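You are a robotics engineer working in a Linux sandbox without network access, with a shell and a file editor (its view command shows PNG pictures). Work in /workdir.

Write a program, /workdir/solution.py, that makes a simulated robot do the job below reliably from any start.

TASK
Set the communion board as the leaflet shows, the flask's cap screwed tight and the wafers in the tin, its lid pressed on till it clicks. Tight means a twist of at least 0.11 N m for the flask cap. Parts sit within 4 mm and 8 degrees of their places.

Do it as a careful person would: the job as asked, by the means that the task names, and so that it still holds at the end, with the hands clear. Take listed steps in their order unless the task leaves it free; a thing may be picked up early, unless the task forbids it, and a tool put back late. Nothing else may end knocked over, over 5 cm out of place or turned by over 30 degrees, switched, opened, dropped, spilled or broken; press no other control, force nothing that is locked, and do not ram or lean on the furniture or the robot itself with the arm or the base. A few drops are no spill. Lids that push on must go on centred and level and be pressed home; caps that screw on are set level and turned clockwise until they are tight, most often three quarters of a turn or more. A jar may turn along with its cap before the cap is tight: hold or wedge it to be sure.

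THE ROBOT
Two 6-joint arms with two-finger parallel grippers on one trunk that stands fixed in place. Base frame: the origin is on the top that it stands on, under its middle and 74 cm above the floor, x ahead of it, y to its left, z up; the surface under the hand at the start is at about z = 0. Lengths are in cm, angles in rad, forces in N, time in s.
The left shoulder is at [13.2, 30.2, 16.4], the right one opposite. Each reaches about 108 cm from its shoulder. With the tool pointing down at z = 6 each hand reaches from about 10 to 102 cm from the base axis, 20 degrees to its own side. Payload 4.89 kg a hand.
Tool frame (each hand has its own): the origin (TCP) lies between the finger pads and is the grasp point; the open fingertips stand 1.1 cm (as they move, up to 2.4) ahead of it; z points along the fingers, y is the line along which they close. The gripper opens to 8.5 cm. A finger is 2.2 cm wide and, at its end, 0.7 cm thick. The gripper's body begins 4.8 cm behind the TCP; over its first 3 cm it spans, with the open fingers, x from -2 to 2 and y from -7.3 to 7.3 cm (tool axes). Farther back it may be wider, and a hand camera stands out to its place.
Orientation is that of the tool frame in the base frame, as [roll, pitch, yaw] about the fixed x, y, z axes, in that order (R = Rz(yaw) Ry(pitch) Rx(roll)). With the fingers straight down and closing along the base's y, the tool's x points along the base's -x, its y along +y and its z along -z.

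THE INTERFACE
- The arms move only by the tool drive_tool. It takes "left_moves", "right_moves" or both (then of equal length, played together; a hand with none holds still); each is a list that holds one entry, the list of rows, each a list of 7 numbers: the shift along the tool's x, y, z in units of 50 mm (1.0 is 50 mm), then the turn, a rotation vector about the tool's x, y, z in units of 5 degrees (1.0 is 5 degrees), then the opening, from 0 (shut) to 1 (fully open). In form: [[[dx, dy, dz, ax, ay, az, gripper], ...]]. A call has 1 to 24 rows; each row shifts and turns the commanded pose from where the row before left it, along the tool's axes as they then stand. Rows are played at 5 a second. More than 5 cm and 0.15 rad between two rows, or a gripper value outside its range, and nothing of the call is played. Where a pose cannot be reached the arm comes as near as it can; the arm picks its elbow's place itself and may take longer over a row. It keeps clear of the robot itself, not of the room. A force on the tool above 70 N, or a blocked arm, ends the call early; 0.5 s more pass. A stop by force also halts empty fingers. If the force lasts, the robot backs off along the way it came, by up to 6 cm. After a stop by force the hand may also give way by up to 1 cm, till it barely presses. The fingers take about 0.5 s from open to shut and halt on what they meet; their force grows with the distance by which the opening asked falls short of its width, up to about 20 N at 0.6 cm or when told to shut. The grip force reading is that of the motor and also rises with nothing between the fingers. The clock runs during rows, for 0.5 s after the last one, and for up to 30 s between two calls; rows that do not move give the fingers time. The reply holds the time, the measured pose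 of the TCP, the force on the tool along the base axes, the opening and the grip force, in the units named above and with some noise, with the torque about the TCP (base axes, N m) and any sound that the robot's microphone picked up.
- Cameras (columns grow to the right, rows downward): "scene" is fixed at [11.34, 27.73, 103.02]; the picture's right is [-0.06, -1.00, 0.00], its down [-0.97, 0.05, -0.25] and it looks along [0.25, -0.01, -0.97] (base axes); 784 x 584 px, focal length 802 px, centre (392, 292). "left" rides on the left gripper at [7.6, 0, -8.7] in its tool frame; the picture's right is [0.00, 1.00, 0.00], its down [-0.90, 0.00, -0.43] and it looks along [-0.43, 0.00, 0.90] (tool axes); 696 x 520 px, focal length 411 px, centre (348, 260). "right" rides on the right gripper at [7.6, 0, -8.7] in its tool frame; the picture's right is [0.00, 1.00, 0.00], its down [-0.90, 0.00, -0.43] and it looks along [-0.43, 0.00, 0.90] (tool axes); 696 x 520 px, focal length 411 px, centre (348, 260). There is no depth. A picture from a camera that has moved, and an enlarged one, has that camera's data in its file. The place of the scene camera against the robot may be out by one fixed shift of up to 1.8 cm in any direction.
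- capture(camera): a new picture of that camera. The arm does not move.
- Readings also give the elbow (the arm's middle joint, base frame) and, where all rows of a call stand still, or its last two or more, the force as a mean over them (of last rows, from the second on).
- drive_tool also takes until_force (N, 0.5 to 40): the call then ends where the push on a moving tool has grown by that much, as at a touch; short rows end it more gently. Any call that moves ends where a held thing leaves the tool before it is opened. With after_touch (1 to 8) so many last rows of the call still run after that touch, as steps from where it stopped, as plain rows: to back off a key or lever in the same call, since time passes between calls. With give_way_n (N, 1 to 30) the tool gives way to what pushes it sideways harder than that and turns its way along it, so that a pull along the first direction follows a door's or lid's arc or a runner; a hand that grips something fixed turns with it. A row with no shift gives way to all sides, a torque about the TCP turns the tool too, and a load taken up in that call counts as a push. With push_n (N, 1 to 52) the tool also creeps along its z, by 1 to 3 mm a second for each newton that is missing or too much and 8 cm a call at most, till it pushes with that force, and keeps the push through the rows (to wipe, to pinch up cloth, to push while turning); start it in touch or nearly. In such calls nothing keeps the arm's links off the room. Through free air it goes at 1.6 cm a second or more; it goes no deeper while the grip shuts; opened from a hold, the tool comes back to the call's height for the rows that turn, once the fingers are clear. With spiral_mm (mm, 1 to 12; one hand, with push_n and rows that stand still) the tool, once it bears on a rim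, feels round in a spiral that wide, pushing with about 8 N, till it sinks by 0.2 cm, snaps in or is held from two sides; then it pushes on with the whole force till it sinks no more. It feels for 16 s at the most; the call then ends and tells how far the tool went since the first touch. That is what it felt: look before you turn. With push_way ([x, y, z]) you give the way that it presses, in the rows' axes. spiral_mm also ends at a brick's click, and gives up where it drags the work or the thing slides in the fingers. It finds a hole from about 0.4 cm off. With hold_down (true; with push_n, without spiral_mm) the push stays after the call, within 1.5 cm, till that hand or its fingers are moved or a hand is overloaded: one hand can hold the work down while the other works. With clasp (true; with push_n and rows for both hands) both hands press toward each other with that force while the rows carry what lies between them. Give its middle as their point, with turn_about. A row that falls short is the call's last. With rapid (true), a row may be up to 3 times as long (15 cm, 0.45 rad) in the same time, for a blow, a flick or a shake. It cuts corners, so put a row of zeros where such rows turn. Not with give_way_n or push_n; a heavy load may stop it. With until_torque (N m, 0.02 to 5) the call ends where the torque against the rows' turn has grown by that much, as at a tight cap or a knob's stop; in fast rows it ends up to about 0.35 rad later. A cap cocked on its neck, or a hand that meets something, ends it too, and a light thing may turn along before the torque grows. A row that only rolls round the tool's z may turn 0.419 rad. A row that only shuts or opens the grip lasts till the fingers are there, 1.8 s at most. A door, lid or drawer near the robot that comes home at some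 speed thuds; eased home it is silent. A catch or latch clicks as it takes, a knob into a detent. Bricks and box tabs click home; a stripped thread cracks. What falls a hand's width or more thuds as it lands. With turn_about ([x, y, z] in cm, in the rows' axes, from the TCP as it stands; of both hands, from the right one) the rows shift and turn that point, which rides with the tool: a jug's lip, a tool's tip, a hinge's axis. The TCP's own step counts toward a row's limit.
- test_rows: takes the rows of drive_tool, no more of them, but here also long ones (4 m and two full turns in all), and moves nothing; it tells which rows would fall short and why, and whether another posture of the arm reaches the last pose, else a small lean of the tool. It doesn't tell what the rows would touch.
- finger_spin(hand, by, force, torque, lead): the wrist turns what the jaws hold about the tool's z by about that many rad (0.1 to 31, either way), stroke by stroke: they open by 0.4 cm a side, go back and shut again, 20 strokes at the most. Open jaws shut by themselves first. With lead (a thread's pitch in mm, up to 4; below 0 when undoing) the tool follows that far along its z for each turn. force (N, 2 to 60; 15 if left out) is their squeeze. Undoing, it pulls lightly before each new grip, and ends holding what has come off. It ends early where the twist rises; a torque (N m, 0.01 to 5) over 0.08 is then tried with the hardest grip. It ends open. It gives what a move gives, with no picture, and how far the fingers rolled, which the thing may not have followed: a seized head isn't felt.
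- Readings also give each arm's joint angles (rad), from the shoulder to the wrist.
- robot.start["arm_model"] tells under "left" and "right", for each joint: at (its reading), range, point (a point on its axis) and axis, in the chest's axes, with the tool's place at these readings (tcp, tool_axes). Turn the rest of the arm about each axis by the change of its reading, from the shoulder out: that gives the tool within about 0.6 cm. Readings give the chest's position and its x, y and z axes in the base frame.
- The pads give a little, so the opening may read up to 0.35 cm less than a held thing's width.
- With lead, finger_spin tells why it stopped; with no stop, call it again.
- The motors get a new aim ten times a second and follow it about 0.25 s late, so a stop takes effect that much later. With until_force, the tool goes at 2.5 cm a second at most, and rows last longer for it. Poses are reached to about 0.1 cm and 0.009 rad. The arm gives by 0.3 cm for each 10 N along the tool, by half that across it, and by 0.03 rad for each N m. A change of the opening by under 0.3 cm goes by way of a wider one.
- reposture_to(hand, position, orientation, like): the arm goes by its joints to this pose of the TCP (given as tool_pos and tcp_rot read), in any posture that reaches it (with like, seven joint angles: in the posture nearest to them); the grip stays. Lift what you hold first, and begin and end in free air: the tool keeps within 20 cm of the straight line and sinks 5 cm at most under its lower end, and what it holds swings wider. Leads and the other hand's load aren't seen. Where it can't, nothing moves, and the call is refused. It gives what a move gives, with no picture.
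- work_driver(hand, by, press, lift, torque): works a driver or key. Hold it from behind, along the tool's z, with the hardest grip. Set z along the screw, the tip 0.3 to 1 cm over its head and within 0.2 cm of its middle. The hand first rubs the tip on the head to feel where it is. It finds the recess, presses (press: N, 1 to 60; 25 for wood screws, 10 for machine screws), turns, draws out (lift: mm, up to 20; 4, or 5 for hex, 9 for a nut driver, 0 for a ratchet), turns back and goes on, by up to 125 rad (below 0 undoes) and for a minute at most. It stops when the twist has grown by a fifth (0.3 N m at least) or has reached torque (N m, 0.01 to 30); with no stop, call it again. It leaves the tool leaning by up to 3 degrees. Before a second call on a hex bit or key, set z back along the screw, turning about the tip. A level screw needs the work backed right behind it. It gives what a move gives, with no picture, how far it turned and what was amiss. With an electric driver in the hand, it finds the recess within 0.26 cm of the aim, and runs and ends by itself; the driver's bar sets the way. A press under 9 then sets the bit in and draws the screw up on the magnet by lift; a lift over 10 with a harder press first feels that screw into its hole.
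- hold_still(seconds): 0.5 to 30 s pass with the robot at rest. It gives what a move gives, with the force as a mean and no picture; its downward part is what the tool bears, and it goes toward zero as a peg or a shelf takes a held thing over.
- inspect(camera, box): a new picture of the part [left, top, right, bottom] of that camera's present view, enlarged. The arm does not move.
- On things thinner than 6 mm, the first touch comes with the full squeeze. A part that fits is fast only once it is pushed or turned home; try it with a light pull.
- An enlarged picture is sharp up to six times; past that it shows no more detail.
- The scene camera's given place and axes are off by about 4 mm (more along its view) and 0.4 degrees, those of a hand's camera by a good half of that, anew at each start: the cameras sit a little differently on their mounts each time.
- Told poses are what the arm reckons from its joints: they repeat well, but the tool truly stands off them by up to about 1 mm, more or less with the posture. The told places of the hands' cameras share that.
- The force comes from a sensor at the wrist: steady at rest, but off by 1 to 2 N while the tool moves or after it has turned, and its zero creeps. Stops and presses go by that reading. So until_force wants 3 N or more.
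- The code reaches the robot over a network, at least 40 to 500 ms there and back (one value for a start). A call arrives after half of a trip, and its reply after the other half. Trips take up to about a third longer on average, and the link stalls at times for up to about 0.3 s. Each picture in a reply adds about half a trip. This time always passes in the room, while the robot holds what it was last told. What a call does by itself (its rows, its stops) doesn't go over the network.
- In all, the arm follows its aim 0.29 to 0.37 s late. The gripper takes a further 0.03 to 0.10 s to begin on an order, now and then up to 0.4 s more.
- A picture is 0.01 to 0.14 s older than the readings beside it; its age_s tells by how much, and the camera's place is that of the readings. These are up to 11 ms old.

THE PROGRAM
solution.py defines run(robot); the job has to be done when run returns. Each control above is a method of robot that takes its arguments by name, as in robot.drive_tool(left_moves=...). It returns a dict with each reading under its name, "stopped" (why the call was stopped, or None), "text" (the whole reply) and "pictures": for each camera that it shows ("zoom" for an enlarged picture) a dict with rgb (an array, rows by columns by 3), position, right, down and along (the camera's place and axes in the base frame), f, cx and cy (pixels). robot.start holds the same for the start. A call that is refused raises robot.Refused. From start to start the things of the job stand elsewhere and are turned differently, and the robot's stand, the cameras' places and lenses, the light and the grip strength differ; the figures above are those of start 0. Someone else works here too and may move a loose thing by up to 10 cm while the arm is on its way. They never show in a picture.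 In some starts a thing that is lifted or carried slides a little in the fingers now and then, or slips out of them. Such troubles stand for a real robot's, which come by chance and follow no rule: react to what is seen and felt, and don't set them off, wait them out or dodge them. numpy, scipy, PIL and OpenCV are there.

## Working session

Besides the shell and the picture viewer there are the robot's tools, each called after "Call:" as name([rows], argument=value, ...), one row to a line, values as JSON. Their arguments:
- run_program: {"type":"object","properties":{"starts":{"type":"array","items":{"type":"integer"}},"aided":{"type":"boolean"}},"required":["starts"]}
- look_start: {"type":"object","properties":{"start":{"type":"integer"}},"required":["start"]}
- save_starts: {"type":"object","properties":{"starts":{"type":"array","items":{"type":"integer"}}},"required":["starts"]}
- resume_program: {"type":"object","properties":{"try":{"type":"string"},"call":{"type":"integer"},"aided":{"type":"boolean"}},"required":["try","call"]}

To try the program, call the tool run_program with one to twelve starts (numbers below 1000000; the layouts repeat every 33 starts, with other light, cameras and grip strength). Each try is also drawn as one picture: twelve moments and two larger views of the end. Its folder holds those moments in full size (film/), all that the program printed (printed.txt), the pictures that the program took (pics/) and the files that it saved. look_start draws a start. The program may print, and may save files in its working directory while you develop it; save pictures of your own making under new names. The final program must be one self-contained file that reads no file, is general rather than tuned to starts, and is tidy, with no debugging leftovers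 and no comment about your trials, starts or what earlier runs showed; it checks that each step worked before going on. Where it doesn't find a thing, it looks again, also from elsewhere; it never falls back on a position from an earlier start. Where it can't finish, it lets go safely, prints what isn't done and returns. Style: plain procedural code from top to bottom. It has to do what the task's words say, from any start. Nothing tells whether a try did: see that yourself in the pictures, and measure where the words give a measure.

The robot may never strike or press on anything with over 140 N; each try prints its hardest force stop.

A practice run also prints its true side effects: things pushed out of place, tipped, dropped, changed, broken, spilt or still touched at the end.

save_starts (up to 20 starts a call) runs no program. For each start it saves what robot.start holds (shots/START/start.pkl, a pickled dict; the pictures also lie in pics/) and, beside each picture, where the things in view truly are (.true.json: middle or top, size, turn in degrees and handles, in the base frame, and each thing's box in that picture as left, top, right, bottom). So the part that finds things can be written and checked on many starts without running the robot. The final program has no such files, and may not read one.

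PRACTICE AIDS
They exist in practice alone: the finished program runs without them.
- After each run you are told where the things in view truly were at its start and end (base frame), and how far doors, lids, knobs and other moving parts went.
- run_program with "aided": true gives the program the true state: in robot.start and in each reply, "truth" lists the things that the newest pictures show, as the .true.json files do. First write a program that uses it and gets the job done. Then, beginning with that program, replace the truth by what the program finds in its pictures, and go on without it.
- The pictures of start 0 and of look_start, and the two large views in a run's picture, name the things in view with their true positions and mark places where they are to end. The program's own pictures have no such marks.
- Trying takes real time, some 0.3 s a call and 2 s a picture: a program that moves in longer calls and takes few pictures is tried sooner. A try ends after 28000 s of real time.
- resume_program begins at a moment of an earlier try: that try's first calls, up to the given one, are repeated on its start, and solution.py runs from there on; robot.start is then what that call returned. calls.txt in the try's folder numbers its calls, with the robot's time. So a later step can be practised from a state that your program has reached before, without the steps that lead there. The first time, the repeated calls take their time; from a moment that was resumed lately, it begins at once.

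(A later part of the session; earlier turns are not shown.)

```bash
cd /workdir && cat src/1_head.py src/2_arm.py
```

```text
"""Set the communion board in the leaflet's order: flask, cap, tin, wafers, lid, cross, plate, cups.

Lengths are in cm and angles in rad.  A pose is [x, y, z, yaw, tilt]: the frame is turned by yaw
about the vertical and then leans by tilt about its own y axis, so that y stays level.  A part's
frame sits under its foot with z along its axis.  A hand's frame sits at the TCP with z pointing
back up the fingers and y along the line on which they close.  All that is known about the work
cell is kept in one dict, `cell`.
"""
from contextlib import suppress
from functools import lru_cache
from itertools import product

import cv2
import numpy as np
from scipy import ndimage
from scipy.spatial.transform import Rotation

# ---------------------------------------------------------------- the robot

SIDE = {"left": 1, "right": -1}
OTHER = {"left": "right", "right": "left"}
UP = np.array([0.0, 0.0, 1.0])
TOOL_TO_HAND = np.diag([-1.0, 1.0, -1.0])
UPPER_ARM, FOREARM, WRIST_OFFSET, WRIST_LINK, TOOL_LENGTH = 42.5, 39.2, 13.4, 10.0, 24.2
WIDE_OPEN = 8.5
ROLL_LIMIT, HEADING_LIMIT = 2.95, 2.94
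# The headings at which an idle arm may wait, each with what it costs in room for the other.
PARKS = {"left": [(2.88, 0.0), (2.3, 0.8), (0.2, 2.5)], "right": [(0.0, 0.0)]}
SELF_MARGIN, CRUISE, EASY_REACH = 3.0, 16, 80
WORK_AREA = (np.array([-10.0, -22.0]), np.array([72.0, 80.0]))
CLUTTER_TOP = 28
# The trunk as capsules: one end, other end, radius.
TRUNK = [((0, 0, 0), (0, 0, 12), 3.5), ((-8, 0, 16), (3, 0, 16), 1.5), ((0, 0, 17), (-16, 0, 70), 1.5),
         ((-18, 0, 72), (-10, 0, 76), 8.0)]

# Hand poses from which the camera looks the table over; then further ones, with the hand and the other arm's heading.
OVERVIEW = [(49, -7, 32, 1.57, 0), (30, -9, 32, 1.57, 0), (16, 8, 32, 1.57, 0), (28, 20, 32, 1.57, 0),
            (30, 33, 31, 2.0, -0.15), (40, 30, 31, 3.14, 0), (48, 26, 31, 1.57, -0.15)]
LOOKOUTS = [("right", (28, 26, 31, 1.9, 0), 2.88), ("right", (30, 35, 31, 2.3, -0.15), 2.88),
            ("right", (34, 42, 28, 2.6, -0.2), 2.88), ("right", (16, 18, 31, 1.57, 0), 2.88),
            ("right", (34, 30, 24, 2.0, -0.3), 0.2), ("right", (30, 38, 24, 2.3, -0.3), 0.2),
            ("left", (36, 52, 32, 0, 0), 0), ("left", (54, 50, 32, 0, 0), 0), ("left", (36, 46, 32, -2.2, 0), 0),
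            ("left", (38, 34, 32, -2.6, 0), 0), ("left", (30, 58, 32, -1.6, 0), 0),
            ("right", (22, 14, 31, 3.14, 0), 2.88), ("right", (36, -8, 32, -1.57, 0), 2.88)]

# ---------------------------------------------------------------- the kit

BOARD_TOP, RECESS_FLOOR, CHAMFER = 2.4, 0.8, 0.12
# Round recesses in the board's frame: u, v, radius at the top.  The cross has a square one: u, v, half sizes.
CUP_PLACES = [(-8.4, -4.2), (-2.8, -4.2), (2.8, -4.2), (8.4, -4.2)]
ROUND_RECESSES = [(-9.2, 3.0, 1.97), (1.6, 3.0, 1.77), (8.8, 3.0, 2.47)] + [(u, v, 1.52) for u, v in CUP_PLACES]
SQUARE_RECESS = (-4.2, 3.0, 1.36, 1.05)

# match: the score at which a thing counts as seen.  share: how much of it must show its colour, if not most.
# cones: bottom, top, radius at each.  boxes: bottom, top, half sizes.  rings: lines on the surface, radius and height.
KIT = {
    "board": {"colour": "wood", "match": 0.5, "boxes": [(0, BOARD_TOP, 12.5, 6.75)]},
    "flask": {"colour": "red", "match": 0.3, "lying match": 0.33,
              "cones": [(0, 5.1, 1.78, 1.78), (5.1, 6.6, 1.78, 0.95), (6.6, 7.8, 0.95, 0.95)], "rings": [(0.6, 7.8)]},
    "cap": {"colour": "gold", "match": 0.58, "cones": [(0, 1.6, 1.35, 1.29)]},
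    "tin": {"colour": "silver", "match": 0.45,
            "cones": [(0, 2.05, 2.27, 2.27), (2.05, 2.45, 2.55, 2.55), (2.45, 3.0, 2.3, 2.3)], "rings": [(2.0, 3.0)]},
    "wafers": {"colour": "cream", "match": 0.4, "cones": [(0, 3.3, 1.7, 1.7)]},
    "lid": {"colour": "gold", "match": 0.5, "cones": [(0, 1.8, 2.62, 2.54)]},
    "plate": {"colour": "silver", "match": 0.52,
              "cones": [(0, 2.4, 1.6, 1.6), (2.4, 3.3, 2.9, 2.9)], "rings": [(2.7, 3.3)]},
    "cross": {"colour": "gold", "match": 0.4,
              "boxes": [(0, 2.0, 1.2, 0.9), (7.2, 8.2, 2.2, 0.3), (2.0, 10.5, 0.5, 0.3)]},
    # The cross with its frame a quarter turn round, which can tilt till it lies on its face.
    "flat cross": {"colour": "gold", "match": 0.4,
                   "boxes": [(0, 2.0, 0.9, 1.2), (7.2, 8.2, 0.3, 2.2), (2.0, 10.5, 0.3, 0.5)]},
    "cup": {"colour": "silver", "share": 0.35, "match": 0.4, "cones": [(0, 3.8, 1.2, 1.6)], "rings": [(1.5, 3.8)]},
}
# How each part is gripped: its width there, the height of the contact, and how far behind the fingertips that may lie.
GRIP = {"flask": (3.55, 4.2, 1.8), "cap": (2.69, 1.4, 1.1), "tin": (5.11, 2.3, 1.2), "wafers": (3.4, 3.1, 1.3),
        "lid": (5.23, 1.6, 1.3), "plate": (5.8, 3.1, 1.3), "cross": (0.6, 7.7, 1.9), "flat cross": (4.4, 7.7, 1.9),
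        "cup": (3.17, 3.75, 1.5)}
# The opening asked for a part that would crack under the full squeeze.
GENTLE_GAP = {"wafers": 3.1}
GRIP_ROOM, RELEASE_ROOM, LONGEST_FALL, HOVER = 1.6, 0.9, 0.5, 1.0
# A carried part is given room to slide down in the fingers by this share of its height.
SAG = 0.2
# How unlikely it is that a held part has moved along the pads, across them or down, or has swung: as it is gripped,
# after it has been carried, after it has bumped on a rim, and when it no longer looks as it did.
GRIPPED, CARRIED, BUMPED, UPSET = (0.05, 0.3, 5, 5), (0.2, 0.6, 0.09, 1.5), (0.1, 0.6, 1, 0.4), (0.15, 1, 0.05, 0.15)
DETOUR, TRIES = 6.0, 7
# The leaflet's steps: the part, its place on the board, the height of its foot there and of the rim it goes past.
STEPS = [("flask", (-9.2, 3.0), RECESS_FLOOR, BOARD_TOP), ("cap", (-9.2, 3.0), 7.4, 8.6),
         ("tin", (8.8, 3.0), RECESS_FLOOR, BOARD_TOP), ("wafers", (8.8, 3.0), 1.25, 3.8), ("lid", (8.8, 3.0), 3.3, 3.8),
         ("plate", (1.6, 3.0), RECESS_FLOOR, BOARD_TOP), ("cross", (-4.2, 3.0), RECESS_FLOOR, BOARD_TOP),
         *[("cup", place, RECESS_FLOOR, BOARD_TOP) for place in CUP_PLACES]]
COVERS = ("cap", "lid")
THREAD_LENGTH, THREAD_PITCH, TIGHT = 0.6, 0.25, 0.18
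# The tilt of each part when it has fallen over.
LYING = {"flask": 1.571, "cap": 1.571, "tin": 1.45, "wafers": 1.571, "lid": 1.571, "plate": 1.075, "cross": 1.433,
         "flat cross": 1.641, "cup": 1.466}

# Each colour is a stretch in (log red/green, log blue/green), taken against the table top's, and a width.
COLOURS = {
    "table": ((-0.06, 0.09), (0.035, -0.06), 0.04),
    "silver": ((0.03, 0.16), (0.13, 0.0), 0.06),
    "cream": ((0.14, -0.04), (0.21, -0.17), 0.045),
    "wood": ((0.33, 0.02), (0.6, -0.32), 0.1),
    "red": ((0.28, 0.07), (1.3, 0.45), 0.13),
    "gold": ((0.12, -0.3), (0.5, -1.8), 0.15),
}


class Setback(Exception):
    """A step did not work out; it may be tried again."""


# ---------------------------------------------------------------- geometry

def wrap(angle):
    return (angle + np.pi) % (2 * np.pi) - np.pi


def axes_of(pose):
    """The rotation matrix of a pose, or of each of many."""
    pose = np.asarray(pose, float)
    c, s, ct, st = np.cos(pose[..., 3]), np.sin(pose[..., 3]), np.cos(pose[..., 4]), np.sin(pose[..., 4])
    columns = [[c * ct, s * ct, -st], [-s, c, 0 * c], [c * st, s * st, ct]]
    return np.stack([np.stack(column, -1) for column in columns], -1)


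def placed(pose, points):
    """Points of a frame in base coordinates, for one pose or for many."""
    pose = np.asarray(pose, float)
    return np.asarray(points, float) @ np.swapaxes(axes_of(pose), -1, -2) + pose[..., None, :3]


def raised(pose, by):
    return np.asarray(pose, float) + [0, 0, by, 0, 0]


def beads(start, end, radius, count):
    """A capsule as a row of balls [x, y, z, radius]."""
    centres = np.linspace(*np.broadcast_arrays(start, end), count, axis=-2)
    return np.concatenate([centres, np.full(centres.shape[:-1] + (1,), radius)], -1)


def ball_gap(one, two):
    """The least distance between two sets of balls."""
    one, two = np.float32(one)[..., :, None, :], np.float32(two)[..., None, :, :]
    apart = np.sqrt(sum((one[..., axis] - two[..., axis]) ** 2 for axis in range(3)))
    return (apart - one[..., 3] - two[..., 3]).min(axis=(-1, -2))


# ---------------------------------------------------------------- model of the arms

def tip_ahead(gap):
    """How far the fingertips stand ahead of the TCP; they swing forward as they close."""
    return 2.45 - 5.715 * (1 - np.sqrt(1 - (gap / 11.43 - 0.087) ** 2))


def hand_balls(gap):
    """The gripper and its camera as balls in the hand's frame."""
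    tip, half = -tip_ahead(gap), gap / 2
    links = [(0.75, half + 0.32, tip + along, 0.4) for along in (0.37, 1.3, 2.3, 3.3)]
    links += [(0.0, half + 0.32, tip + 0.37, 0.4), (0.5, half + 0.7, tip + 2.3, 0.7),
              (0.7, half + 1.3, tip + 4.0, 0.8), (0.7, half + 2.4, tip + 5.2, 0.8),
              (0.7, 4.0 + 0.3 * gap, 5.0 + 0.2 * gap, 0.9), (0.7, 5.5 + 0.1 * gap, 7.3 + 0.2 * gap, 0.9),
              (1.2, half + 1.0, tip + 4.9, 0.8), (1.2, half / 2 + 1.3, tip + 7.2, 0.8)]
    fingers = [(a * x, b * y, z, r) for x, y, z, r in links for a in (-1, 1) for b in (-1, 1)]
    body = [(0, -1.5, 6.8, 2.0), (0, 1.5, 6.8, 2.0), (0, 0, 10.8, 4.0), (0, 0, 14.0, 4.0),
            (-8.0, 0, 9.7, 2.1), (-5.0, 0, 10.6, 1.4)]
    return np.array(fingers + body)


def carried(poses, balls):
    """Balls of a frame in base coordinates, for each pose."""
    centres = placed(poses, balls[:, :3])
    return np.concatenate([centres, np.broadcast_to(balls[:, 3:], centres.shape[:-1] + (1,))], -1)


def posture(cell, hand, poses):
    """Solve the arm, elbow up, for many poses: its main angles and its links as balls."""
    side, base = SIDE[hand], cell["base"][hand]
    axes = axes_of(poses)
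    back = axes[:, :, 2]
    wrist = poses[:, :3] + TOOL_LENGTH * back
    span = np.hypot(*(wrist - base)[:, :2].T)
    heading = np.arctan2(wrist[:, 1] - base[1], wrist[:, 0] - base[0])
    heading = wrap(heading + side * np.arcsin(WRIST_OFFSET / np.maximum(span, WRIST_OFFSET)))
    ahead = np.stack([np.cos(heading), np.sin(heading), 0 * heading], -1)
    aside = side * np.cross(ahead, UP)
    link = side * np.cross(back, aside)
    bend = np.linalg.norm(link, axis=1)
    link /= np.maximum(bend, 1e-6)[:, None]
    knuckle = wrist - WRIST_LINK * link
    out, high = ((knuckle - base) * ahead).sum(1), knuckle[:, 2] - base[2]
    fold = np.arccos(np.clip((out ** 2 + high ** 2 - UPPER_ARM ** 2 - FOREARM ** 2) / (2 * UPPER_ARM * FOREARM), -1, 1))
    lift = np.arctan2(out, high) - np.arctan2(FOREARM * np.sin(fold), UPPER_ARM + FOREARM * np.cos(fold))
    roll = np.arctan2((np.cross(link, axes[:, :, 0]) * back).sum(1), (link * axes[:, :, 0]).sum(1))
    elbow = base + UPPER_ARM * (np.sin(lift)[:, None] * ahead + np.cos(lift)[:, None] * UP)
    foot = base + 0 * ahead
    return {
        "ok": ((span > WRIST_OFFSET + 4) & (fold > 0.42) & (fold < 2.76) & (bend > 0.35)
               & (abs(roll) < ROLL_LIMIT) & (abs(heading) < HEADING_LIMIT)),
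        "heading": heading, "roll": roll,
        "column": np.concatenate([beads(foot - 15 * UP, foot - 10.5 * UP, 7.2, 3),
                                  beads(foot - 7 * UP, foot + 2 * UP, 6.2, 4)], 1),
        "shoulder": beads(base + 3.8 * aside, base + 15.8 * aside, 6.0, 5),
        "upper": np.concatenate([beads(base + 13.8 * aside, elbow + 13.8 * aside, 5.0, 9),
                                 beads(elbow + 2.7 * aside, elbow + 14.7 * aside, 5.5, 3)], 1),
        "fore": beads(elbow + 0.7 * aside, knuckle - 12.7 * aside, 3.8, 9),
        "wrist": np.concatenate([beads(knuckle - 14.7 * aside, knuckle - 4 * aside, 4.0, 4),
                                 beads(knuckle - link, wrist + link, 4.0, 4),
                                 beads(wrist + 2 * back, wrist - 7 * back, 4.0, 3)], 1),
    }


def links_of(arm, *names):
    return np.concatenate([arm[name] for name in names], 1)


def unwound(cell, hand, poses):
    """The same poses, each yaw taken on the turn that lies within the wrist's travel."""
    poses = np.array(poses, float, ndmin=2)
    arm = posture(cell, hand, poses)
    middle = arm["heading"] + arm["roll"]
    poses[:, 3] = middle + wrap(poses[:, 3] - middle)
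    return poses


def self_clearance(cell, hand, poses, gap, other_pose):
    """For each pose, how far the arm keeps from the rest of the robot; negative if out of reach."""
    arm = posture(cell, hand, poses)
    gripper = carried(poses, hand_balls(gap) + [0, 0, 0, 0.4])
    other = posture(cell, OTHER[hand], other_pose[None])
    fixed = np.concatenate([links_of(other, "column", "shoulder", "upper", "fore", "wrist")[0],
                            carried(other_pose, np.array([[0, 0, 3, 6.0], [-2, 0, 10, 8.0]])),
                            *[beads(a, b, r, int(np.linalg.norm(np.subtract(a, b)) / 4) + 2) for a, b, r in TRUNK]])
    outer = np.concatenate([arm["wrist"], gripper], 1)
    room = np.minimum.reduce([ball_gap(outer, links_of(arm, "column", "shoulder", "upper")),
                              ball_gap(gripper, arm["fore"]),
                              ball_gap(np.concatenate([outer, links_of(arm, "upper", "fore")], 1), fixed)])
    return np.where(arm["ok"], room, -9.0)


def park_pose(cell, hand, heading):
    """The hand held high above everything, the arm facing this way."""
    pose = [*cell["base"][hand][:2], 0, heading, 0]
    return np.array([*placed(pose, [[33, -SIDE[hand] * WRIST_OFFSET, 64]])[0], heading, 0])


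# ---------------------------------------------------------------- driving the arms

def hand_frame(cell, hand):
    reading = cell["reading"]
    axes = Rotation.from_euler("xyz", reading[hand + "_tcp_rot"]).as_matrix() @ TOOL_TO_HAND
    return np.array(reading[hand + "_tool_pos"], float), axes


def hand_pose(cell, hand):
    position, axes = hand_frame(cell, hand)
    yaw, tilt = np.arctan2(-axes[0, 1], axes[1, 1]), np.arctan2(-axes[2, 0], axes[2, 2])
    joints = cell["reading"][hand + "_joint angles"]
    middle = SIDE[hand] * (joints[-1] - joints[0])
    return np.array([*position, middle + wrap(yaw - middle), tilt])


def heading_of(cell, hand):
    return -SIDE[hand] * cell["reading"][hand + "_joint angles"][0]


def finger_gap(cell, hand):
    return cell["reading"][hand + "_finger_gap"]


def is_holding(cell, hand):
    """Whether something keeps the fingers from closing as far as they were told to."""
    return finger_gap(cell, hand) > max(cell["gap"][hand] + 0.13, 0.3)


def steps_to(start, goal, step=4.0, turn=0.135):
    """Evenly spaced poses from start (left out) to goal."""
    change = np.asarray(goal, float) - start
    count = int(np.ceil(max(np.linalg.norm(change[:3]) / step, np.linalg.norm(change[3:]) / turn, 1)))
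    return list(np.linspace(start, goal, count + 1)[1:])


def rows_through(cell, hand, poses):
    """Rows that take the hand from where it is measured to be through these poses."""
    position, axes = hand_frame(cell, hand)
    axes, rows = axes @ TOOL_TO_HAND, []
    for pose in poses:
        goal = axes_of(pose) @ TOOL_TO_HAND
        shift, turn = axes.T @ (pose[:3] - position), Rotation.from_matrix(axes.T @ goal).as_rotvec(degrees=True)
        count = 1 if rows else int(np.linalg.norm(turn) / 8.5) + 1
        rows += [np.append(shift, turn) / 5 / count] * count
        position, axes = pose[:3], goal
    return rows


def moves_for(cell, hand, rows):
    opening = min(1.0, cell["gap"][hand] / WIDE_OPEN)
    return {hand + "_moves": [[[float(value) for value in (*row, opening)] for row in rows]]}


def play(cell, hand, rows=(), rest=0, **options):
    """Play rows and then some that stand still.  Returns why the motion was stopped, or None."""
    rows = list(rows) + [[0] * 6] * rest
    for first in range(0, len(rows), 24):
        try:
            reply = cell["robot"].drive_tool(**moves_for(cell, hand, rows[first:first + 24]), **options)
        except cell["robot"].Refused as refusal:
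            raise Setback(f"a move was refused ({refusal})") from None
        cell["reading"] = reply
        cell["heard"] += str(reply.get("heard") or "")
        if reply["stopped"]:
            return reply["stopped"]
        if "out of reach" in reply["text"]:
            raise Setback(f"the {hand} arm fell short of a pose")
    return None


def move(cell, hand, goal, step=4.0, rest=1, **options):
    """Go straight to a pose."""
    return play(cell, hand, rows_through(cell, hand, steps_to(hand_pose(cell, hand), goal, step)), rest, **options)


def move_exactly(cell, hand, goal):
    """Go straight to a pose nearby and take out what the joints' slack leaves over."""
    for _ in range(3):
        position, axes = hand_frame(cell, hand)
        if np.linalg.norm(position - goal[:3]) < 0.035 and np.abs(axes - axes_of(goal)).max() < 0.004:
            return
        if move(cell, hand, goal, step=2.0, until_force=25):
            raise Setback("a short move was stopped")


def set_gap(cell, hand, gap):
    cell["gap"][hand] = min(gap, WIDE_OPEN)
    play(cell, hand, rest=3)


def robot_agrees(cell, hand, poses):
    """Ask the robot whether it can go through these poses."""
    picks = np.unique(np.linspace(len(poses) - 1, 0, 22).round().astype(int))
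    rows = rows_through(cell, hand, [poses[index] for index in picks])
    try:
        return "fall short" not in cell["robot"].test_rows(**moves_for(cell, hand, rows))["text"]
    except cell["robot"].Refused:
        return False
```

```bash
cd /workdir && cat src/3_shapes.py src/4_see.py
```

```text
# ---------------------------------------------------------------- shapes of the kit

def blocks_of(kind):
    return KIT[kind].get("cones") or KIT[kind]["boxes"]


def name_of(kind):
    return kind.split()[-1]


def is_round(kind):
    return "cones" in KIT[kind]


def height_of(kind):
    return max(block[1] for block in blocks_of(kind))


def radius_of(kind):
    return max(max(block[2:]) for block in blocks_of(kind))


def middle_of(kind, pose):
    return placed(pose, [[0, 0, height_of(kind) / 2]])[..., 0, :]


def distance_to(kind, pose, points):
    """How far points lie outside a thing, taken as solid; negative inside."""
    x, y, z = np.moveaxis((points - pose[:3]) @ axes_of(pose), -1, 0)
    nearest = np.inf
    for bottom, top, one, two in blocks_of(kind):
        beyond = [np.maximum(bottom - z, z - top)]
        if is_round(kind):
            beyond.append(np.hypot(x, y) - np.interp(z, [bottom, top], [one, two]))
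        else:
            beyond += [abs(x) - one, abs(y) - two]
        outside = np.sqrt(sum(np.maximum(part, 0) ** 2 for part in beyond))
        nearest = np.minimum(nearest, outside + np.minimum(np.max(beyond, 0), 0))
    return nearest


def edge_rows(points, along, one, two, sharp=1.0):
    """Edge samples as rows: point, direction, the normals of the faces that meet there, and whether it is a crease."""
    rows = np.concatenate(np.broadcast_arrays(points, along, one, two), -1).reshape(-1, 12)
    return np.column_stack([rows, np.full(len(rows), sharp)])


def spokes(count=36, turn=0.0):
    angles = (np.arange(count) + turn) * 2 * np.pi / count
    return np.stack([np.cos(angles), np.sin(angles), 0 * angles], -1)


def box_edges(middle, half):
    rows = []
    for a, b, c in (np.roll(np.eye(3), turn, 0) for turn in range(3)):
        run = np.linspace(-1, 1, int(np.clip(half @ a * 6, 2, 40)) + 2)[1:-1, None] * a
        rows += [edge_rows(middle + (run + p * b + q * c) * half, a, p * b, q * c) for p in (-1, 1) for q in (-1, 1)]
    return np.concatenate(rows)


@lru_cache(None)
def edges_of(kind):
    """Every line of a thing that can show in a picture."""
    out, around, rows = spokes(), spokes(turn=9), []
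    for bottom, top, one, two in blocks_of(kind):
        if not is_round(kind):
            rows.append(box_edges((bottom + top) / 2 * UP, np.array([one, two, (top - bottom) / 2])))
            continue
        low, high, slope = one * out + bottom * UP, two * out + top * UP, (one - two) / (top - bottom) * UP
        side = np.linspace(low, high, int((top - bottom) / 0.35) + 2)[1:-1]
        rows += [edge_rows(low, around, out + slope, -UP), edge_rows(high, around, out + slope, UP),
                 edge_rows(side, high - low, spokes(turn=-0.5) + slope, spokes(turn=0.5) + slope, 0.0)]
    rows += [edge_rows(radius * out + z * UP, around, UP, UP) for radius, z in KIT[kind].get("rings", [])]
    if kind == "board":
        for down in (0, CHAMFER):
            rows += [edge_rows((radius - down) * out + [u, v, BOARD_TOP - down], around, UP, UP)
                     for u, v, radius in ROUND_RECESSES]
            u, v, along, across = SQUARE_RECESS
            square = box_edges([u, v, BOARD_TOP - down], np.array([along - down, across - down, 0]))
            rows.append(square[square[:, 8] + square[:, 11] > 0])
    return np.concatenate(rows)


@lru_cache(None)
def core_of(kind):
    """Points spread through a thing."""
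    radius = radius_of(kind)
    points = np.random.default_rng(0).uniform([-radius, -radius, 0], [radius, radius, height_of(kind)], (4000, 3))
    return points[distance_to(kind, np.zeros(5), points) < -0.15][:48]


def resting(kind, x, y, support=0.0, yaw=0.0, tilt=0.0):
    """The pose of a part that rests on a level surface with its middle over this point."""
    pose = np.array([0, 0, 0, yaw, tilt], float)
    pose[:3] = *([x, y] - middle_of(kind, pose)[:2]), support - placed(pose, edges_of(kind)[:, :3])[:, 2].min()
    return pose


def top_of(kind, pose):
    return placed(pose, edges_of(kind)[:, :3])[:, 2].max()


def part_at(hand_poses, hold):
    """Where a held part is, given its pose in the hand's frame."""
    return np.concatenate([placed(hand_poses, hold[None, :3])[..., 0, :], hand_poses[..., 3:] + hold[3:]], -1)


def hand_for(part_poses, hold):
    """Where the hand must be for its part to be at these poses."""
    poses = part_poses - hold * [0, 0, 0, 1, 1]
    return poses + part_poses - part_at(poses, hold)


# ---------------------------------------------------------------- pictures

def robot_balls(cell):
    """The whole robot as it now stands."""
    balls = [beads(a, b, r + 1.5, 16) for a, b, r in TRUNK]
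    for hand in SIDE:
        pose = hand_pose(cell, hand)
        balls += [links_of(posture(cell, hand, pose[None]), "column", "shoulder", "upper", "fore", "wrist")[0],
                  carried(pose, hand_balls(finger_gap(cell, hand)))]
    return np.concatenate(balls)


def free_range(cell, view, shape):
    """For each pixel, how far the camera sees before the robot is in the way."""
    rows, columns = np.mgrid[1.5:shape[0]:4, 1.5:shape[1]:4]
    rays = np.dstack([columns - view["centre"][0], rows - view["centre"][1], np.full(rows.shape, view["f"])])
    rays = np.float32(rays @ view["axes"].T / np.linalg.norm(rays, axis=-1, keepdims=True))
    reach = np.full(rows.shape, 999, np.float32)
    for *centre, radius in robot_balls(cell):
        offset = np.float32(centre - view["position"])
        away = np.linalg.norm(offset)
        if away > radius + 3:
            hit = rays @ offset > np.sqrt(away ** 2 - radius ** 2)
            reach[hit] = np.minimum(reach[hit], away)
    reach = cv2.morphologyEx(reach, cv2.MORPH_OPEN, cv2.getStructuringElement(cv2.MORPH_ELLIPSE, (11, 11)))
    return cv2.resize(reach, shape[::-1], interpolation=cv2.INTER_NEAREST)


def table_tint(cell, camera, tints):
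    """The colour in which this camera shows the table top: the greenest of the common ones in its pictures so far."""
    counts, ticks, _ = np.histogram2d(*tints[::9].T, np.arange(-0.45, 0.25, 0.005))
    counts = cell["tints"][camera] = cell["tints"].get(camera, 0) + ndimage.gaussian_filter(counts, 3)
    red, blue = np.meshgrid(ticks[:-1] + 0.0025, ticks[:-1] + 0.0025, indexing="ij")
    best = np.argmax(counts * (counts > 0.1 * counts.max()) * np.exp(-12 * red - 8 * blue))
    return np.float32([red.flat[best], blue.flat[best]]) + 0.003


def has_colour(tint, name):
    (start, end), width = np.float32(COLOURS[name][:2]), COLOURS[name][2]
    share = np.clip((tint - start) @ (end - start) / ((end - start) ** 2).sum(), 0, 1)
    return np.hypot(*np.moveaxis(tint - start - share[..., None] * (end - start), -1, 0)) < width


def colour_masks(cell, view, rgb):
    """Which pixels show each colour.  The light's own colour varies, and is judged by the table top round about."""
    soft = np.log(cv2.GaussianBlur(rgb, (0, 0), 1.2) + 8)
    tint, bright = soft[..., ::2] - soft[..., 1:2], soft.max(-1) > np.log(36)
    tint -= table_tint(cell, view["camera"], tint[bright & (view["range"] > 900)])
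    table = np.float32(has_colour(tint, "table") & bright & (view["range"] > 900))
    tint -= cv2.blur(tint * table[..., None], (121, 121)) / (cv2.blur(table, (121, 121))[..., None] + 0.03)
    masks = {name: np.uint8(has_colour(tint, name) & bright) for name in COLOURS}
    washed_out = soft[..., 1] > np.log(223)
    masks["cream"] |= washed_out & (tint[..., 1] > -0.3)
    masks["gold"] |= washed_out & (tint[..., 1] < -0.25)
    return masks


def view_of(cell, camera, picture):
    """Work a picture up into what the finders use: colour masks, edges and the camera's place."""
    turn, _, back = np.linalg.svd(np.array([picture["right"], picture["down"], picture["along"]], float).T)
    view = {"camera": camera, "told": (np.array(picture["position"], float), turn @ back), "f": picture["f"],
            "centre": np.array([picture["cx"], picture["cy"]]) - 0.5}
    view = remounted(view, cell["mount"].get(camera, np.zeros(6)))
    rgb = np.asarray(picture["rgb"], np.float32)
    view["range"] = free_range(cell, view, rgb.shape[:2])
    view.update(colour_masks(cell, view, rgb))
    shade = np.log(cv2.GaussianBlur(rgb, (0, 0), 0.7) + 20)
    view["shade"] = np.dstack([shade.mean(-1), shade[..., 0] - shade[..., 1], 0.7 * (shade[..., 2] - shade[..., 1])])
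    gx, gy = (cv2.Sobel(view["shade"], -1, *order, scale=1 / 8) for order in ((1, 0), (0, 1)))
    xx, yy, xy = (cv2.GaussianBlur((a * b).sum(-1), (0, 0), 1.2) for a, b in ((gx, gx), (gy, gy), (gx, gy)))
    view["grain"] = np.dstack([xx - yy, 2 * xy]) / (xx + yy + 0.03 ** 2)[..., None]
    return view


def remounted(view, fix):
    """The same view with the camera shifted and turned a little on its mount."""
    position, axes = view["told"]
    return dict(view, position=position + axes @ fix[:3], axes=axes @ Rotation.from_rotvec(fix[3:]).as_matrix())


def project(view, points):
    seen = (points - view["position"]) @ view["axes"]
    return view["f"] * seen[..., :2] / np.maximum(seen[..., 2:], 0.5) + view["centre"]


def sample(image, pixels):
    """Values of an image at a table of pixels; zero outside it."""
    return cv2.remap(image, np.float32(np.clip(pixels, -9, 9999)), None, cv2.INTER_LINEAR)


def in_sight(view, points):
    """Which of a table of points lie in the picture and are not hidden by the robot."""
    return sample(view["range"], project(view, points)) > np.linalg.norm(points - view["position"], axis=-1)


# ---------------------------------------------------------------- matching shapes to pictures

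def clear_of(view, points, things):
    """Which points are not hidden by these things."""
    sight = view["position"] - points
    rays = points + np.geomspace(0.3, 11, 14)[:, None, None] * sight / np.linalg.norm(sight, axis=1, keepdims=True)
    clear = np.ones(len(points), bool)
    for thing in things:
        clear &= distance_to(thing["kind"], thing["pose"], rays).min(0) > -0.04
    return clear


def outline(view, kind, pose, others=()):
    """The lines of a thing that show in a view: points in its own frame, and their normals in the picture."""
    rows = edges_of(kind)
    sight = (view["position"] - pose[:3]) @ axes_of(pose) - rows[:, :3]
    one, two = (sight * rows[:, 6:9]).sum(1) > 0, (sight * rows[:, 9:12]).sum(1) > 0
    rows = rows[np.where(rows[:, 12] > 0, one | two, one ^ two)]
    rows = rows[clear_of(view, placed(pose, rows[:, :3]), [*others, {"kind": kind, "pose": pose}])]
    points = placed(pose, rows[:, :3])
    along = project(view, placed(pose, rows[:, :3] + 0.01 * rows[:, 3:6])) - project(view, points)
    return rows[:, :3], along[:, ::-1] * [1, -1] / (np.linalg.norm(along, axis=1, keepdims=True) + 1e-9)


def edge_agreement(view, points, normals):
    """For a table of points on an outline, from 1 where the picture has an edge along it to -1 where across it."""
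    grain = sample(view["grain"], project(view, points))
    return grain[..., 0] * (normals[:, 0] ** 2 - normals[:, 1] ** 2) + grain[..., 1] * 2 * normals.prod(1)


def likeness(views, kind, pose, shifts=np.zeros((1, 3)), others=()):
    """How well edges and colour agree with a thing at this pose plus each shift, and how well it is in sight."""
    total, weight = np.zeros(len(shifts)), np.zeros(len(shifts))
    core = placed(pose, core_of(kind)) + shifts[:, None]
    for view in views:
        if not in_sight(view, core[::7]).any():
            continue
        points, normals = outline(view, kind, pose, others)
        if len(points) < 8:
            continue
        points = placed(pose, points) + shifts[:, None]
        shown = in_sight(view, points)
        core_shown = in_sight(view, core) & clear_of(view, placed(pose, core_of(kind)), others)
        edges = (edge_agreement(view, points, normals) * shown).sum(1) / (shown.sum(1) + 1)
        colour = (sample(view[KIT[kind]["colour"]], project(view, core)) * core_shown).sum(1) / (core_shown.sum(1) + 1)
        sharpness = min(1.5, view["f"] / np.linalg.norm(pose[:3] - view["position"]) / 10)
        worth = shown.mean(1) * core_shown.mean(1) * sharpness ** 2
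        total += worth * edges * np.minimum(colour / KIT[kind].get("share", 0.6), 1)
        weight += worth
    return total / (weight + 0.05), weight


def nearest_edges(view, kind, pose, reach, others):
    """Pair a thing's outline with the edges found within reach (pixels) across it."""
    points, normals = outline(view, kind, pose, others)
    if len(points) == 0:
        return points, normals, normals, np.zeros(0)
    pixels, shown = project(view, placed(pose, points)), in_sight(view, placed(pose, points)[None])[0]
    steps = np.arange(-reach - 1, reach + 1.1, 0.5)
    across = pixels[:, None] + steps[:, None] * normals[:, None]
    shown &= sample(view["range"], across).min(1) > 0
    profile = sum(sample(view["shade"], across + aside * normals[:, None, ::-1] * [1, -1]) for aside in (-1.5, 0, 1.5))
    slope = np.linalg.norm(profile[:, 2:] - profile[:, :-2], axis=-1) / 3
    before, here, after, steps = slope[:, :-2], slope[:, 1:-1], slope[:, 2:], steps[2:-2]
    merit = ((here > before) & (here >= after)) * here ** 2 / (here ** 2 + 0.04 ** 2) * np.exp(-(steps / reach) ** 2)
    best = np.arange(len(points)), merit.argmax(1)
    offset = (steps + 0.25 * (after - before) / np.maximum(2 * here - before - after, 1e-6))[best]
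    keep = shown & (merit[best] > 0.05)
    return points[keep], normals[keep], (pixels + offset[:, None] * normals)[keep], merit[best][keep]


def fit(layout, start, spread, reaches=(6, 4, 2.5, 1.5, 1.5), others=()):
    """Adjust values, each expected within its spread, till outlines lie on the edges in the pictures.

    layout(values) lists (view, kind, pose).
    """
    start, spread = np.array(start, float), np.array(spread, float)
    values = start.copy()
    for reach in reaches:
        pairs = [nearest_edges(view, kind, pose, reach, others) for view, kind, pose in layout(values)]
        merit = np.concatenate([pair[3] for pair in pairs])
        misses = [np.concatenate([((project(view, placed(pose, points)) - found) * normals).sum(1)
                                  for (view, _, pose), (points, normals, found, _) in zip(layout(trial), pairs)])
                  for trial in [values, *(values + 0.01 * np.diag(spread))]]
        slopes, step = (np.array(misses[1:]) - misses[0]) / 0.01, np.zeros(len(values))
        for _ in range(4):
            weighted = slopes * merit / (1 + ((misses[0] + step @ slopes) / (0.4 * reach)) ** 2) / 4
            step = -np.linalg.solve(weighted @ slopes.T + np.eye(len(values)),
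                                    weighted @ misses[0] + (values - start) / spread)
        values = values + step * spread
    return values


def fit_pose(views, kind, pose, spread=(1, 1, 0.001, 0.2, 0.001), **options):
    """Refine a thing's pose; by default it only slides and turns on what it stands on."""
    return fit(lambda values: [(view, kind, values) for view in views], pose, spread, **options)


# ---------------------------------------------------------------- finding things

def ground_grid(low, high, step, z):
    x, y = np.meshgrid(np.arange(low[0], high[0], step), np.arange(low[1], high[1], step), indexing="ij")
    return np.dstack([x, y, np.full(x.shape, z)])


def nearby(reach):
    """Level shifts on a fine grid."""
    return ground_grid((-reach, -reach), (reach + 0.01, reach + 0.01), max(reach, 1) / 14, 0).reshape(-1, 3)


def share_of(views, colour, points):
    """For a table of points, in what share of the views that see them they show this colour."""
    shown = [in_sight(view, points) for view in views]
    hits = sum(sample(view[colour], project(view, points)) * seen for view, seen in zip(views, shown))
    return hits / np.maximum(sum(shown), 1)


def find_board(views, others=()):
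    """The board's pose and how well it matches."""
    grid = ground_grid(*WORK_AREA, 0.5, BOARD_TOP)
    evidence = np.float32(share_of(views, "wood", grid) - share_of(views, "table", grid))
    patch, guesses = ground_grid((-15, -15), (15.1, 15.1), 0.5, 1.2), []
    for yaw in np.arange(0, np.pi, np.pi / 60):
        stencil = np.clip(0.5 - 2 * distance_to("board", np.array([0, 0, 0, yaw, 0]), patch), 0, 1)
        cover = cv2.filter2D(evidence, -1, np.float32(stencil), borderType=cv2.BORDER_CONSTANT)
        guesses.append((cover.max(), *grid.reshape(-1, 3)[cover.argmax(), :2], yaw))
    _, x, y, yaw = max(guesses)
    poses = [fit_pose(views, "board", [x, y, 0, yaw + turn, 0], reaches=(12, 8, 5, 3, 2), others=others)
             for turn in (0, np.pi)]
    scores = [likeness(views, "board", pose, others=others)[0][0] for pose in poses]
    return poses[np.argmax(scores)], max(scores)


def has_hole(views, kind, pose):
    """Whether a dark spot shows in the middle of a thing's top, as on a nut that is otherwise much like the cap."""
    disc = [pose[0], pose[1], top_of(kind, pose)] + np.linspace(0.1, 0.8, 8)[:, None, None] * spokes(12)
    shades = [sample(view["shade"], project(view, disc))[..., 0] for view in views if in_sight(view, disc).all()]
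    return np.median([np.median(shade[5:]) - shade[:4].min() for shade in shades] or [0]) > 0.35


def candidates(views, kind, ground, tilt=0.0, count=8):
    """The likeliest poses of a part that rests at this tilt over one of these points: (score, weight, pose).

    A lying part scores less if the table shows where its axis should be, as when it is taken end for end.
    """
    upright_round = is_round(kind) and abs(np.sin(tilt)) < 0.01
    yaws = [0.0] if upright_round else np.arange(0, np.pi if tilt == 0 else 2 * np.pi, np.pi / 12)
    probe = 0.9 * height_of(kind) if upright_round else middle_of(kind, resting(kind, 0, 0, tilt=tilt))[2]
    spots = np.concatenate([part[share_of(views, KIT[kind]["colour"], part[None] + probe * UP)[0] > 0.4]
                            for part in np.array_split(ground, len(ground) // 30000 + 1)])
    tiles, guesses = (spots // [6, 6, 1]) @ [1, 100, 10000], []
    for tile in np.unique(tiles):
        group = spots[tiles == tile]
        for yaw in yaws:
            pose = resting(kind, *group.mean(0), yaw, tilt)
            scores = likeness(views, kind, pose, group - group.mean(0))[0]
            guesses += [(scores[index], group[index], pose + [*(group[index] - group.mean(0)), 0, 0])
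                        for index in np.argsort(-scores)[:12] if scores[index] > 0.15]
    taken, found = [], []
    for _, spot, pose in sorted(guesses, key=lambda guess: -guess[0]):
        if len(taken) < count and all(np.linalg.norm(spot - other) > 2 for other in taken):
            taken.append(spot)
            near = [view for view in views if in_sight(view, spot[None, None] + probe * UP)[0, 0]] or views
            pose = fit_pose(near, kind, pose, reaches=(4, 2.5, 1.5))
            score, weight = likeness(views, kind, pose)
            spine = placed(pose, np.outer(np.linspace(0.05, 0.95, 10) * height_of(kind), UP))
            hollow = 0.5 * share_of(views, "table", spine[None]).max() if tilt else 0.0
            found.append((score[0] * (1 - hollow), weight[0], pose))
    return sorted(found, key=lambda entry: -entry[0])
```

```bash
cd /workdir && cat src/6_stock.py
```

```text
# ---------------------------------------------------------------- keeping track of things

def look(cell, hand):
    view = view_of(cell, hand, cell["robot"].capture(camera=hand)["pictures"][hand])
    if not cell["load"]:
        carve(cell, view)
        cell["views"] = cell["views"][-12:] + [view]
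    return view


def loose_parts(cell, kind=""):
    return [thing for thing in cell["things"]
            if thing["kind"] in GRIP and "step" not in thing and thing["kind"].endswith(kind)]


def missing_kinds(cell):
    have = [name_of(thing["kind"]) for thing in [*cell["things"], *cell["load"].values()]]
    return [kind for kind in GRIP if have.count(kind) < sum(step[0] == kind for step in STEPS)]


def seat_pose(cell, step):
    _, place, foot, _ = step
    board = cell["board"]["pose"]
    return np.array([*placed(board, [[*place, foot]])[0], board[3], 0])


def seated_part(cell, step, hand):
    """A step's part as it sits when it has just been set in its place.  A cover has yet to be made fast."""
    pose = raised(seat_pose(cell, step), THREAD_LENGTH * (step[0] == "cap"))
    return {"kind": step[0], "pose": pose, "step": step, "set by": hand, "fast": step[0] not in COVERS}


def part_of(cell, step):
    return next((thing for thing in cell["things"] if thing.get("step") == step), None)


def open_steps(cell):
    done = [thing["step"] for thing in cell["things"] if thing.get("fast")]
    return [step for step in STEPS if step not in done]


def set_board(cell, pose):
    """Note where the board is, and with it what has been set on it."""
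    cell["board"]["pose"] = pose * [1, 1, 1, 1, 0]
    for thing in cell["things"]:
        if "step" in thing:
            thing["pose"][[0, 1, 3]] = seat_pose(cell, thing["step"])[[0, 1, 3]]


def open_ground(cell, near=None):
    """Points of the table and the board where a part could rest: not inside a wide stretch of unknown clutter."""
    low, high = WORK_AREA if near is None else (near[:2] - 22, near[:2] + 22)
    ground = ground_grid(low, high, 0.25, 0).reshape(-1, 3)
    bare = ndimage.grey_closing(np.float32(cell["clutter"][0] == 0), 11)
    ground = ground[ndimage.map_coordinates(bare, (ground[:, :2] - WORK_AREA[0]).T, order=1) > 0.9]
    return ground + BOARD_TOP * UP * (distance_to("board", cell["board"]["pose"], ground + UP) < 0)[:, None]


def take_stock(cell, near=None):
    """Look through the recent pictures for the parts that are missing.  One that fell may lie, or be in its place.

    The best match that is not good enough is kept as a hunch.
    """
    chart_clutter(cell)
    cell.pop("hunch", None)
    ground, found = open_ground(cell, near), []
    for kind in missing_kinds(cell):
        fell = kind in cell["fallen"]
        points = ground[fell | (ground[:, 2] == 0)]
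        ways = [(kind, 0.0)] + [(shape, tilt) for shape, tilt in LYING.items() if fell and shape.endswith(kind)]
        for shape, tilt in ways if len(points) else ():
            found += [(score, weight, {"kind": shape, "pose": pose})
                      for score, weight, pose in candidates(cell["views"], shape, points, tilt)]
        for step in {step[1]: step for step in open_steps(cell)[::-1]}.values():
            if fell and step[0] == kind and not part_of(cell, step):
                thing = seated_part(cell, step, cell["worker"])
                scores, weights = likeness(cell["views"], kind, thing["pose"], nearby(0.25), cell["things"])
                found.append((scores.max(), weights.max() + 0.5, thing))
    for score, weight, thing in sorted(found, key=lambda entry: -entry[0]):
        kind, pose = thing["kind"], thing["pose"]
        apart = thing_gaps(cell["things"], carried(pose, np.pad(core_of(kind), [(0, 0), (0, 1)]))).min()
        if kind == "cap" and pose[4] < 0.1 and has_hole(cell["views"], kind, pose):
            continue
        needed = KIT[kind]["match"] if abs(pose[4]) < 0.1 else KIT[kind].get("lying match", 0.46)
        if name_of(kind) not in missing_kinds(cell) or apart < -0.1 and "step" not in thing:
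            continue
        if weight > 0.7 and score > needed + 0.1 * max(1.5 - weight, 0):
            cell["things"].append(thing)
            cell["seen"].add(name_of(kind))
        elif score > 0.85 * needed:
            cell.setdefault("hunch", pose)
    chart_clutter(cell)


def lose(cell, thing, upset=False):
    """A part is not where it was; until it is found again, the ground round that place counts as taken."""
    cell["things"], cell["views"], cell["last place"] = others_than(cell, thing), [], thing["pose"]
    if upset:
        cell["fallen"].add(name_of(thing["kind"]))
    around = np.linalg.norm(ground_grid(*WORK_AREA, 1.0, 0)[..., :2] - thing["pose"][:2], axis=-1) < 13
    cell["clutter"][1, around] = np.maximum(cell["clutter"][1, around], np.ceil(height_of(thing["kind"])))
    chart_clutter(cell)


def look_down_on(cell, place, height, roll):
    """A picture of a place from above, by whichever hand can take it, the wrist turned about this far."""
    for hand in sorted(SIDE, key=lambda hand: hand != cell["worker"]):
        try:
            return look_with(cell, hand, place, height, roll)
        except Setback:
            continue
    raise Setback(f"no hand can look at {np.round(place[:2])}")


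def look_with(cell, hand, place, height, roll):
    level = np.arange(-12, 13, 4)
    shifts = np.array(list(product(level, level, (0, 3, 8), (0, -0.5, 0.5), [0])))
    poses = shifts + [place[0], place[1], height, 0, 0]
    poses[:, 3] += posture(cell, hand, poses)["heading"] + roll
    if hand not in cell["load"]:
        cell["gap"][hand] = WIDE_OPEN
    go_to_best(cell, hand, poses, np.linalg.norm(shifts * [0.3, 0.3, 0.3, 3, 0], axis=1))
    return look(cell, hand)


def search(cell, kinds):
    """Look from more and more places, first where a part was or seemed to be, till none of these kinds is missing."""
    near = cell.pop("last place", cell.pop("hunch", None))
    for roll in () if near is None else (0.0, 2.1, -2.1):
        with suppress(Setback):
            look_down_on(cell, near, 24, roll)
        if roll:
            cell["fallen"].update(kinds)
        if len(cell["views"]) > 1:
            take_stock(cell, near)
        if not set(kinds) & set(missing_kinds(cell)):
            return
    for hand, pose, heading in LOOKOUTS + [("right", pose, 2.6) for pose in OVERVIEW]:
        cell["gap"][hand] = WIDE_OPEN
        with suppress(Setback):
            park = park_pose(cell, OTHER[hand], np.clip(heading, *swing_range(cell, OTHER[hand])))
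            go_to(cell, hand, np.array(pose, float), park)
            look(cell, hand)
            take_stock(cell)
        if not set(kinds) & set(missing_kinds(cell)):
            return
        cell["fallen"].update(missing_kinds(cell))
    raise Setback("not found: " + ", ".join(missing_kinds(cell)))


def recognise(cell, view, thing, extra=(), reach=1.0):
    """Fit a known thing to a new picture: its pose, whether it matches there, and whether it is well in sight."""
    kind, others, shifts = thing["kind"], [*others_than(cell, thing), *extra], nearby(reach)
    scores = likeness([view], kind, thing["pose"], shifts, others)[0] - 0.1 * np.linalg.norm(shifts, axis=1)
    pose = thing["pose"] + [*shifts[scores.argmax()], 0, 0]
    spread = (0.2, 0.2, 0.05 if kind == "board" else 0.001, 0.1, 0.001)
    reaches = (2.5, 1.5, 1.5) if len(turns_of(kind, pose)) > 2 else (8, 5, 3, 2, 1.5)
    pose = fit_pose([view], kind, pose, spread, reaches=reaches, others=others)
    score, weight = likeness([view], kind, pose, others=others)
    return pose, score[0] > 0.8 * KIT[kind]["match"], weight[0] > 1.3


def check_surroundings(cell, view, target):
    """Measure a part from a close picture, and see that the things round it are still there.  Raises if not."""
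    pose, matches, _ = recognise(cell, view, target)
    gone = [] if matches else [target]
    for thing in [cell["board"], *loose_parts(cell)]:
        sight = view["position"] - middle_of(thing["kind"], thing["pose"])
        if thing is not target and thing["kind"] not in cell["doubted"] and np.hypot(*sight[:2]) < 1.2 * sight[2]:
            _, matches, well_seen = recognise(cell, view, thing)
            if well_seen and not matches:
                gone.append(thing)
                cell["doubted"].add(thing["kind"])
    for thing in gone:
        relocate_board(cell) if thing is cell["board"] else lose(cell, thing)
    if gone:
        cell["views"].append(view)
        carve(cell, view)
        raise Setback(f"the {gone[0]['kind']} is not where it was")
    target["pose"] = pose


def is_seated(cell, view, thing):
    pose, matches, _ = recognise(cell, view, thing)
    return matches and np.linalg.norm(pose[:2] - thing["pose"][:2]) < (0.6 if thing["kind"] == "wafers" else 0.4)


def check_board(cell):
    """Look the board over.  A part that shows in its place from none of three sides has to be found and set again."""
    doubtful = list({thing["step"][1]: thing for thing in cell["things"] if "step" in thing}.values())
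    for roll in (0.0, 2.1, -2.1):
        view = look_down_on(cell, (doubtful[0] if roll else cell["board"])["pose"], 20, roll)
        pose, matches, _ = recognise(cell, view, cell["board"])
        set_board(cell, pose) if matches else relocate_board(cell)
        doubtful = [thing for thing in doubtful if not is_seated(cell, view, thing)]
        if not doubtful:
            return
    for thing in doubtful:
        lose(cell, thing, upset=True)
    check_board(cell)


def relocate_board(cell):
    views = []
    for roll in (0.0, 2.1, -2.1):
        views.append(look_down_on(cell, cell["board"]["pose"], 28, roll))
        pose, score = find_board(views)
        if score > KIT["board"]["match"]:
            set_board(cell, pose)
            return
    raise Setback("the board is not to be seen")


def fit_mount(cell, views, values, reaches):
    """Refine the board's pose together with the camera's shift and turn on its mount."""
    return fit(lambda trial: [(remounted(view, trial[5:]), "board", trial[:5]) for view in views], values,
               [1, 1, 0.05, 0.1, 0.001, 0.3, 0.3, 0.3, 0.006, 0.006, 0.006], reaches, others_than(cell, cell["board"]))


def calibrate(cell, hand):
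    """Find how a hand's camera really sits on its mount, from pictures of the board with the wrist turned 3 ways."""
    board = cell["board"]
    views = [look_with(cell, hand, board["pose"], z, roll) for roll, z in ((2.1, 16), (0, 14), (-2.1, 16))]
    seeming = np.concatenate([recognise(cell, view, board, reach=2.0)[0][:3] for view in views])
    effects = np.concatenate([np.hstack([np.eye(3, 2), -view["axes"]]) for view in views])
    x, y, *shift = np.linalg.lstsq(effects, seeming, rcond=None)[0]
    values = fit_mount(cell, views, [x, y, *board["pose"][2:], *shift, 0, 0, 0], (12, 8, 6, 4, 2.5, 1.5))
    for view in views:
        if likeness([remounted(view, values[5:])], "board", values[:5], others=others_than(cell, board))[0] < 0.55:
            relocate_board(cell)
            raise Setback("the board is not where it was")
    values = fit_mount(cell, [view for view in cell["views"] if view["camera"] == hand], values, (2.5, 1.5, 1.5))
    cell["mount"][hand] = values[5:]
    cell["views"] = [remounted(view, cell["mount"].get(view["camera"], np.zeros(6))) for view in cell["views"]]
    set_board(cell, values[:5])


def survey(cell):
    """Lift the left hand out of the way, look the table over with the right, and find the board and the parts."""
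    cell["things"], cell["views"] = [], []
    chart_clutter(cell)
    travel(cell, "left", park_pose(cell, "left", heading_of(cell, "left")))
    for pose in OVERVIEW:
        with suppress(Setback):
            travel(cell, "right", np.array(pose, float))
            look(cell, "right")
    if not cell["views"]:
        raise Setback("the table cannot be looked over")
    pose, score = find_board(cell["views"])
    if score < KIT["board"]["match"]:
        raise Setback("the board is not to be seen")
    cell["board"] = {"kind": "board", "pose": pose}
    cell["things"] = [cell["board"]]
    chart_clutter(cell)
    calibrate(cell, "right")
    take_stock(cell)
```

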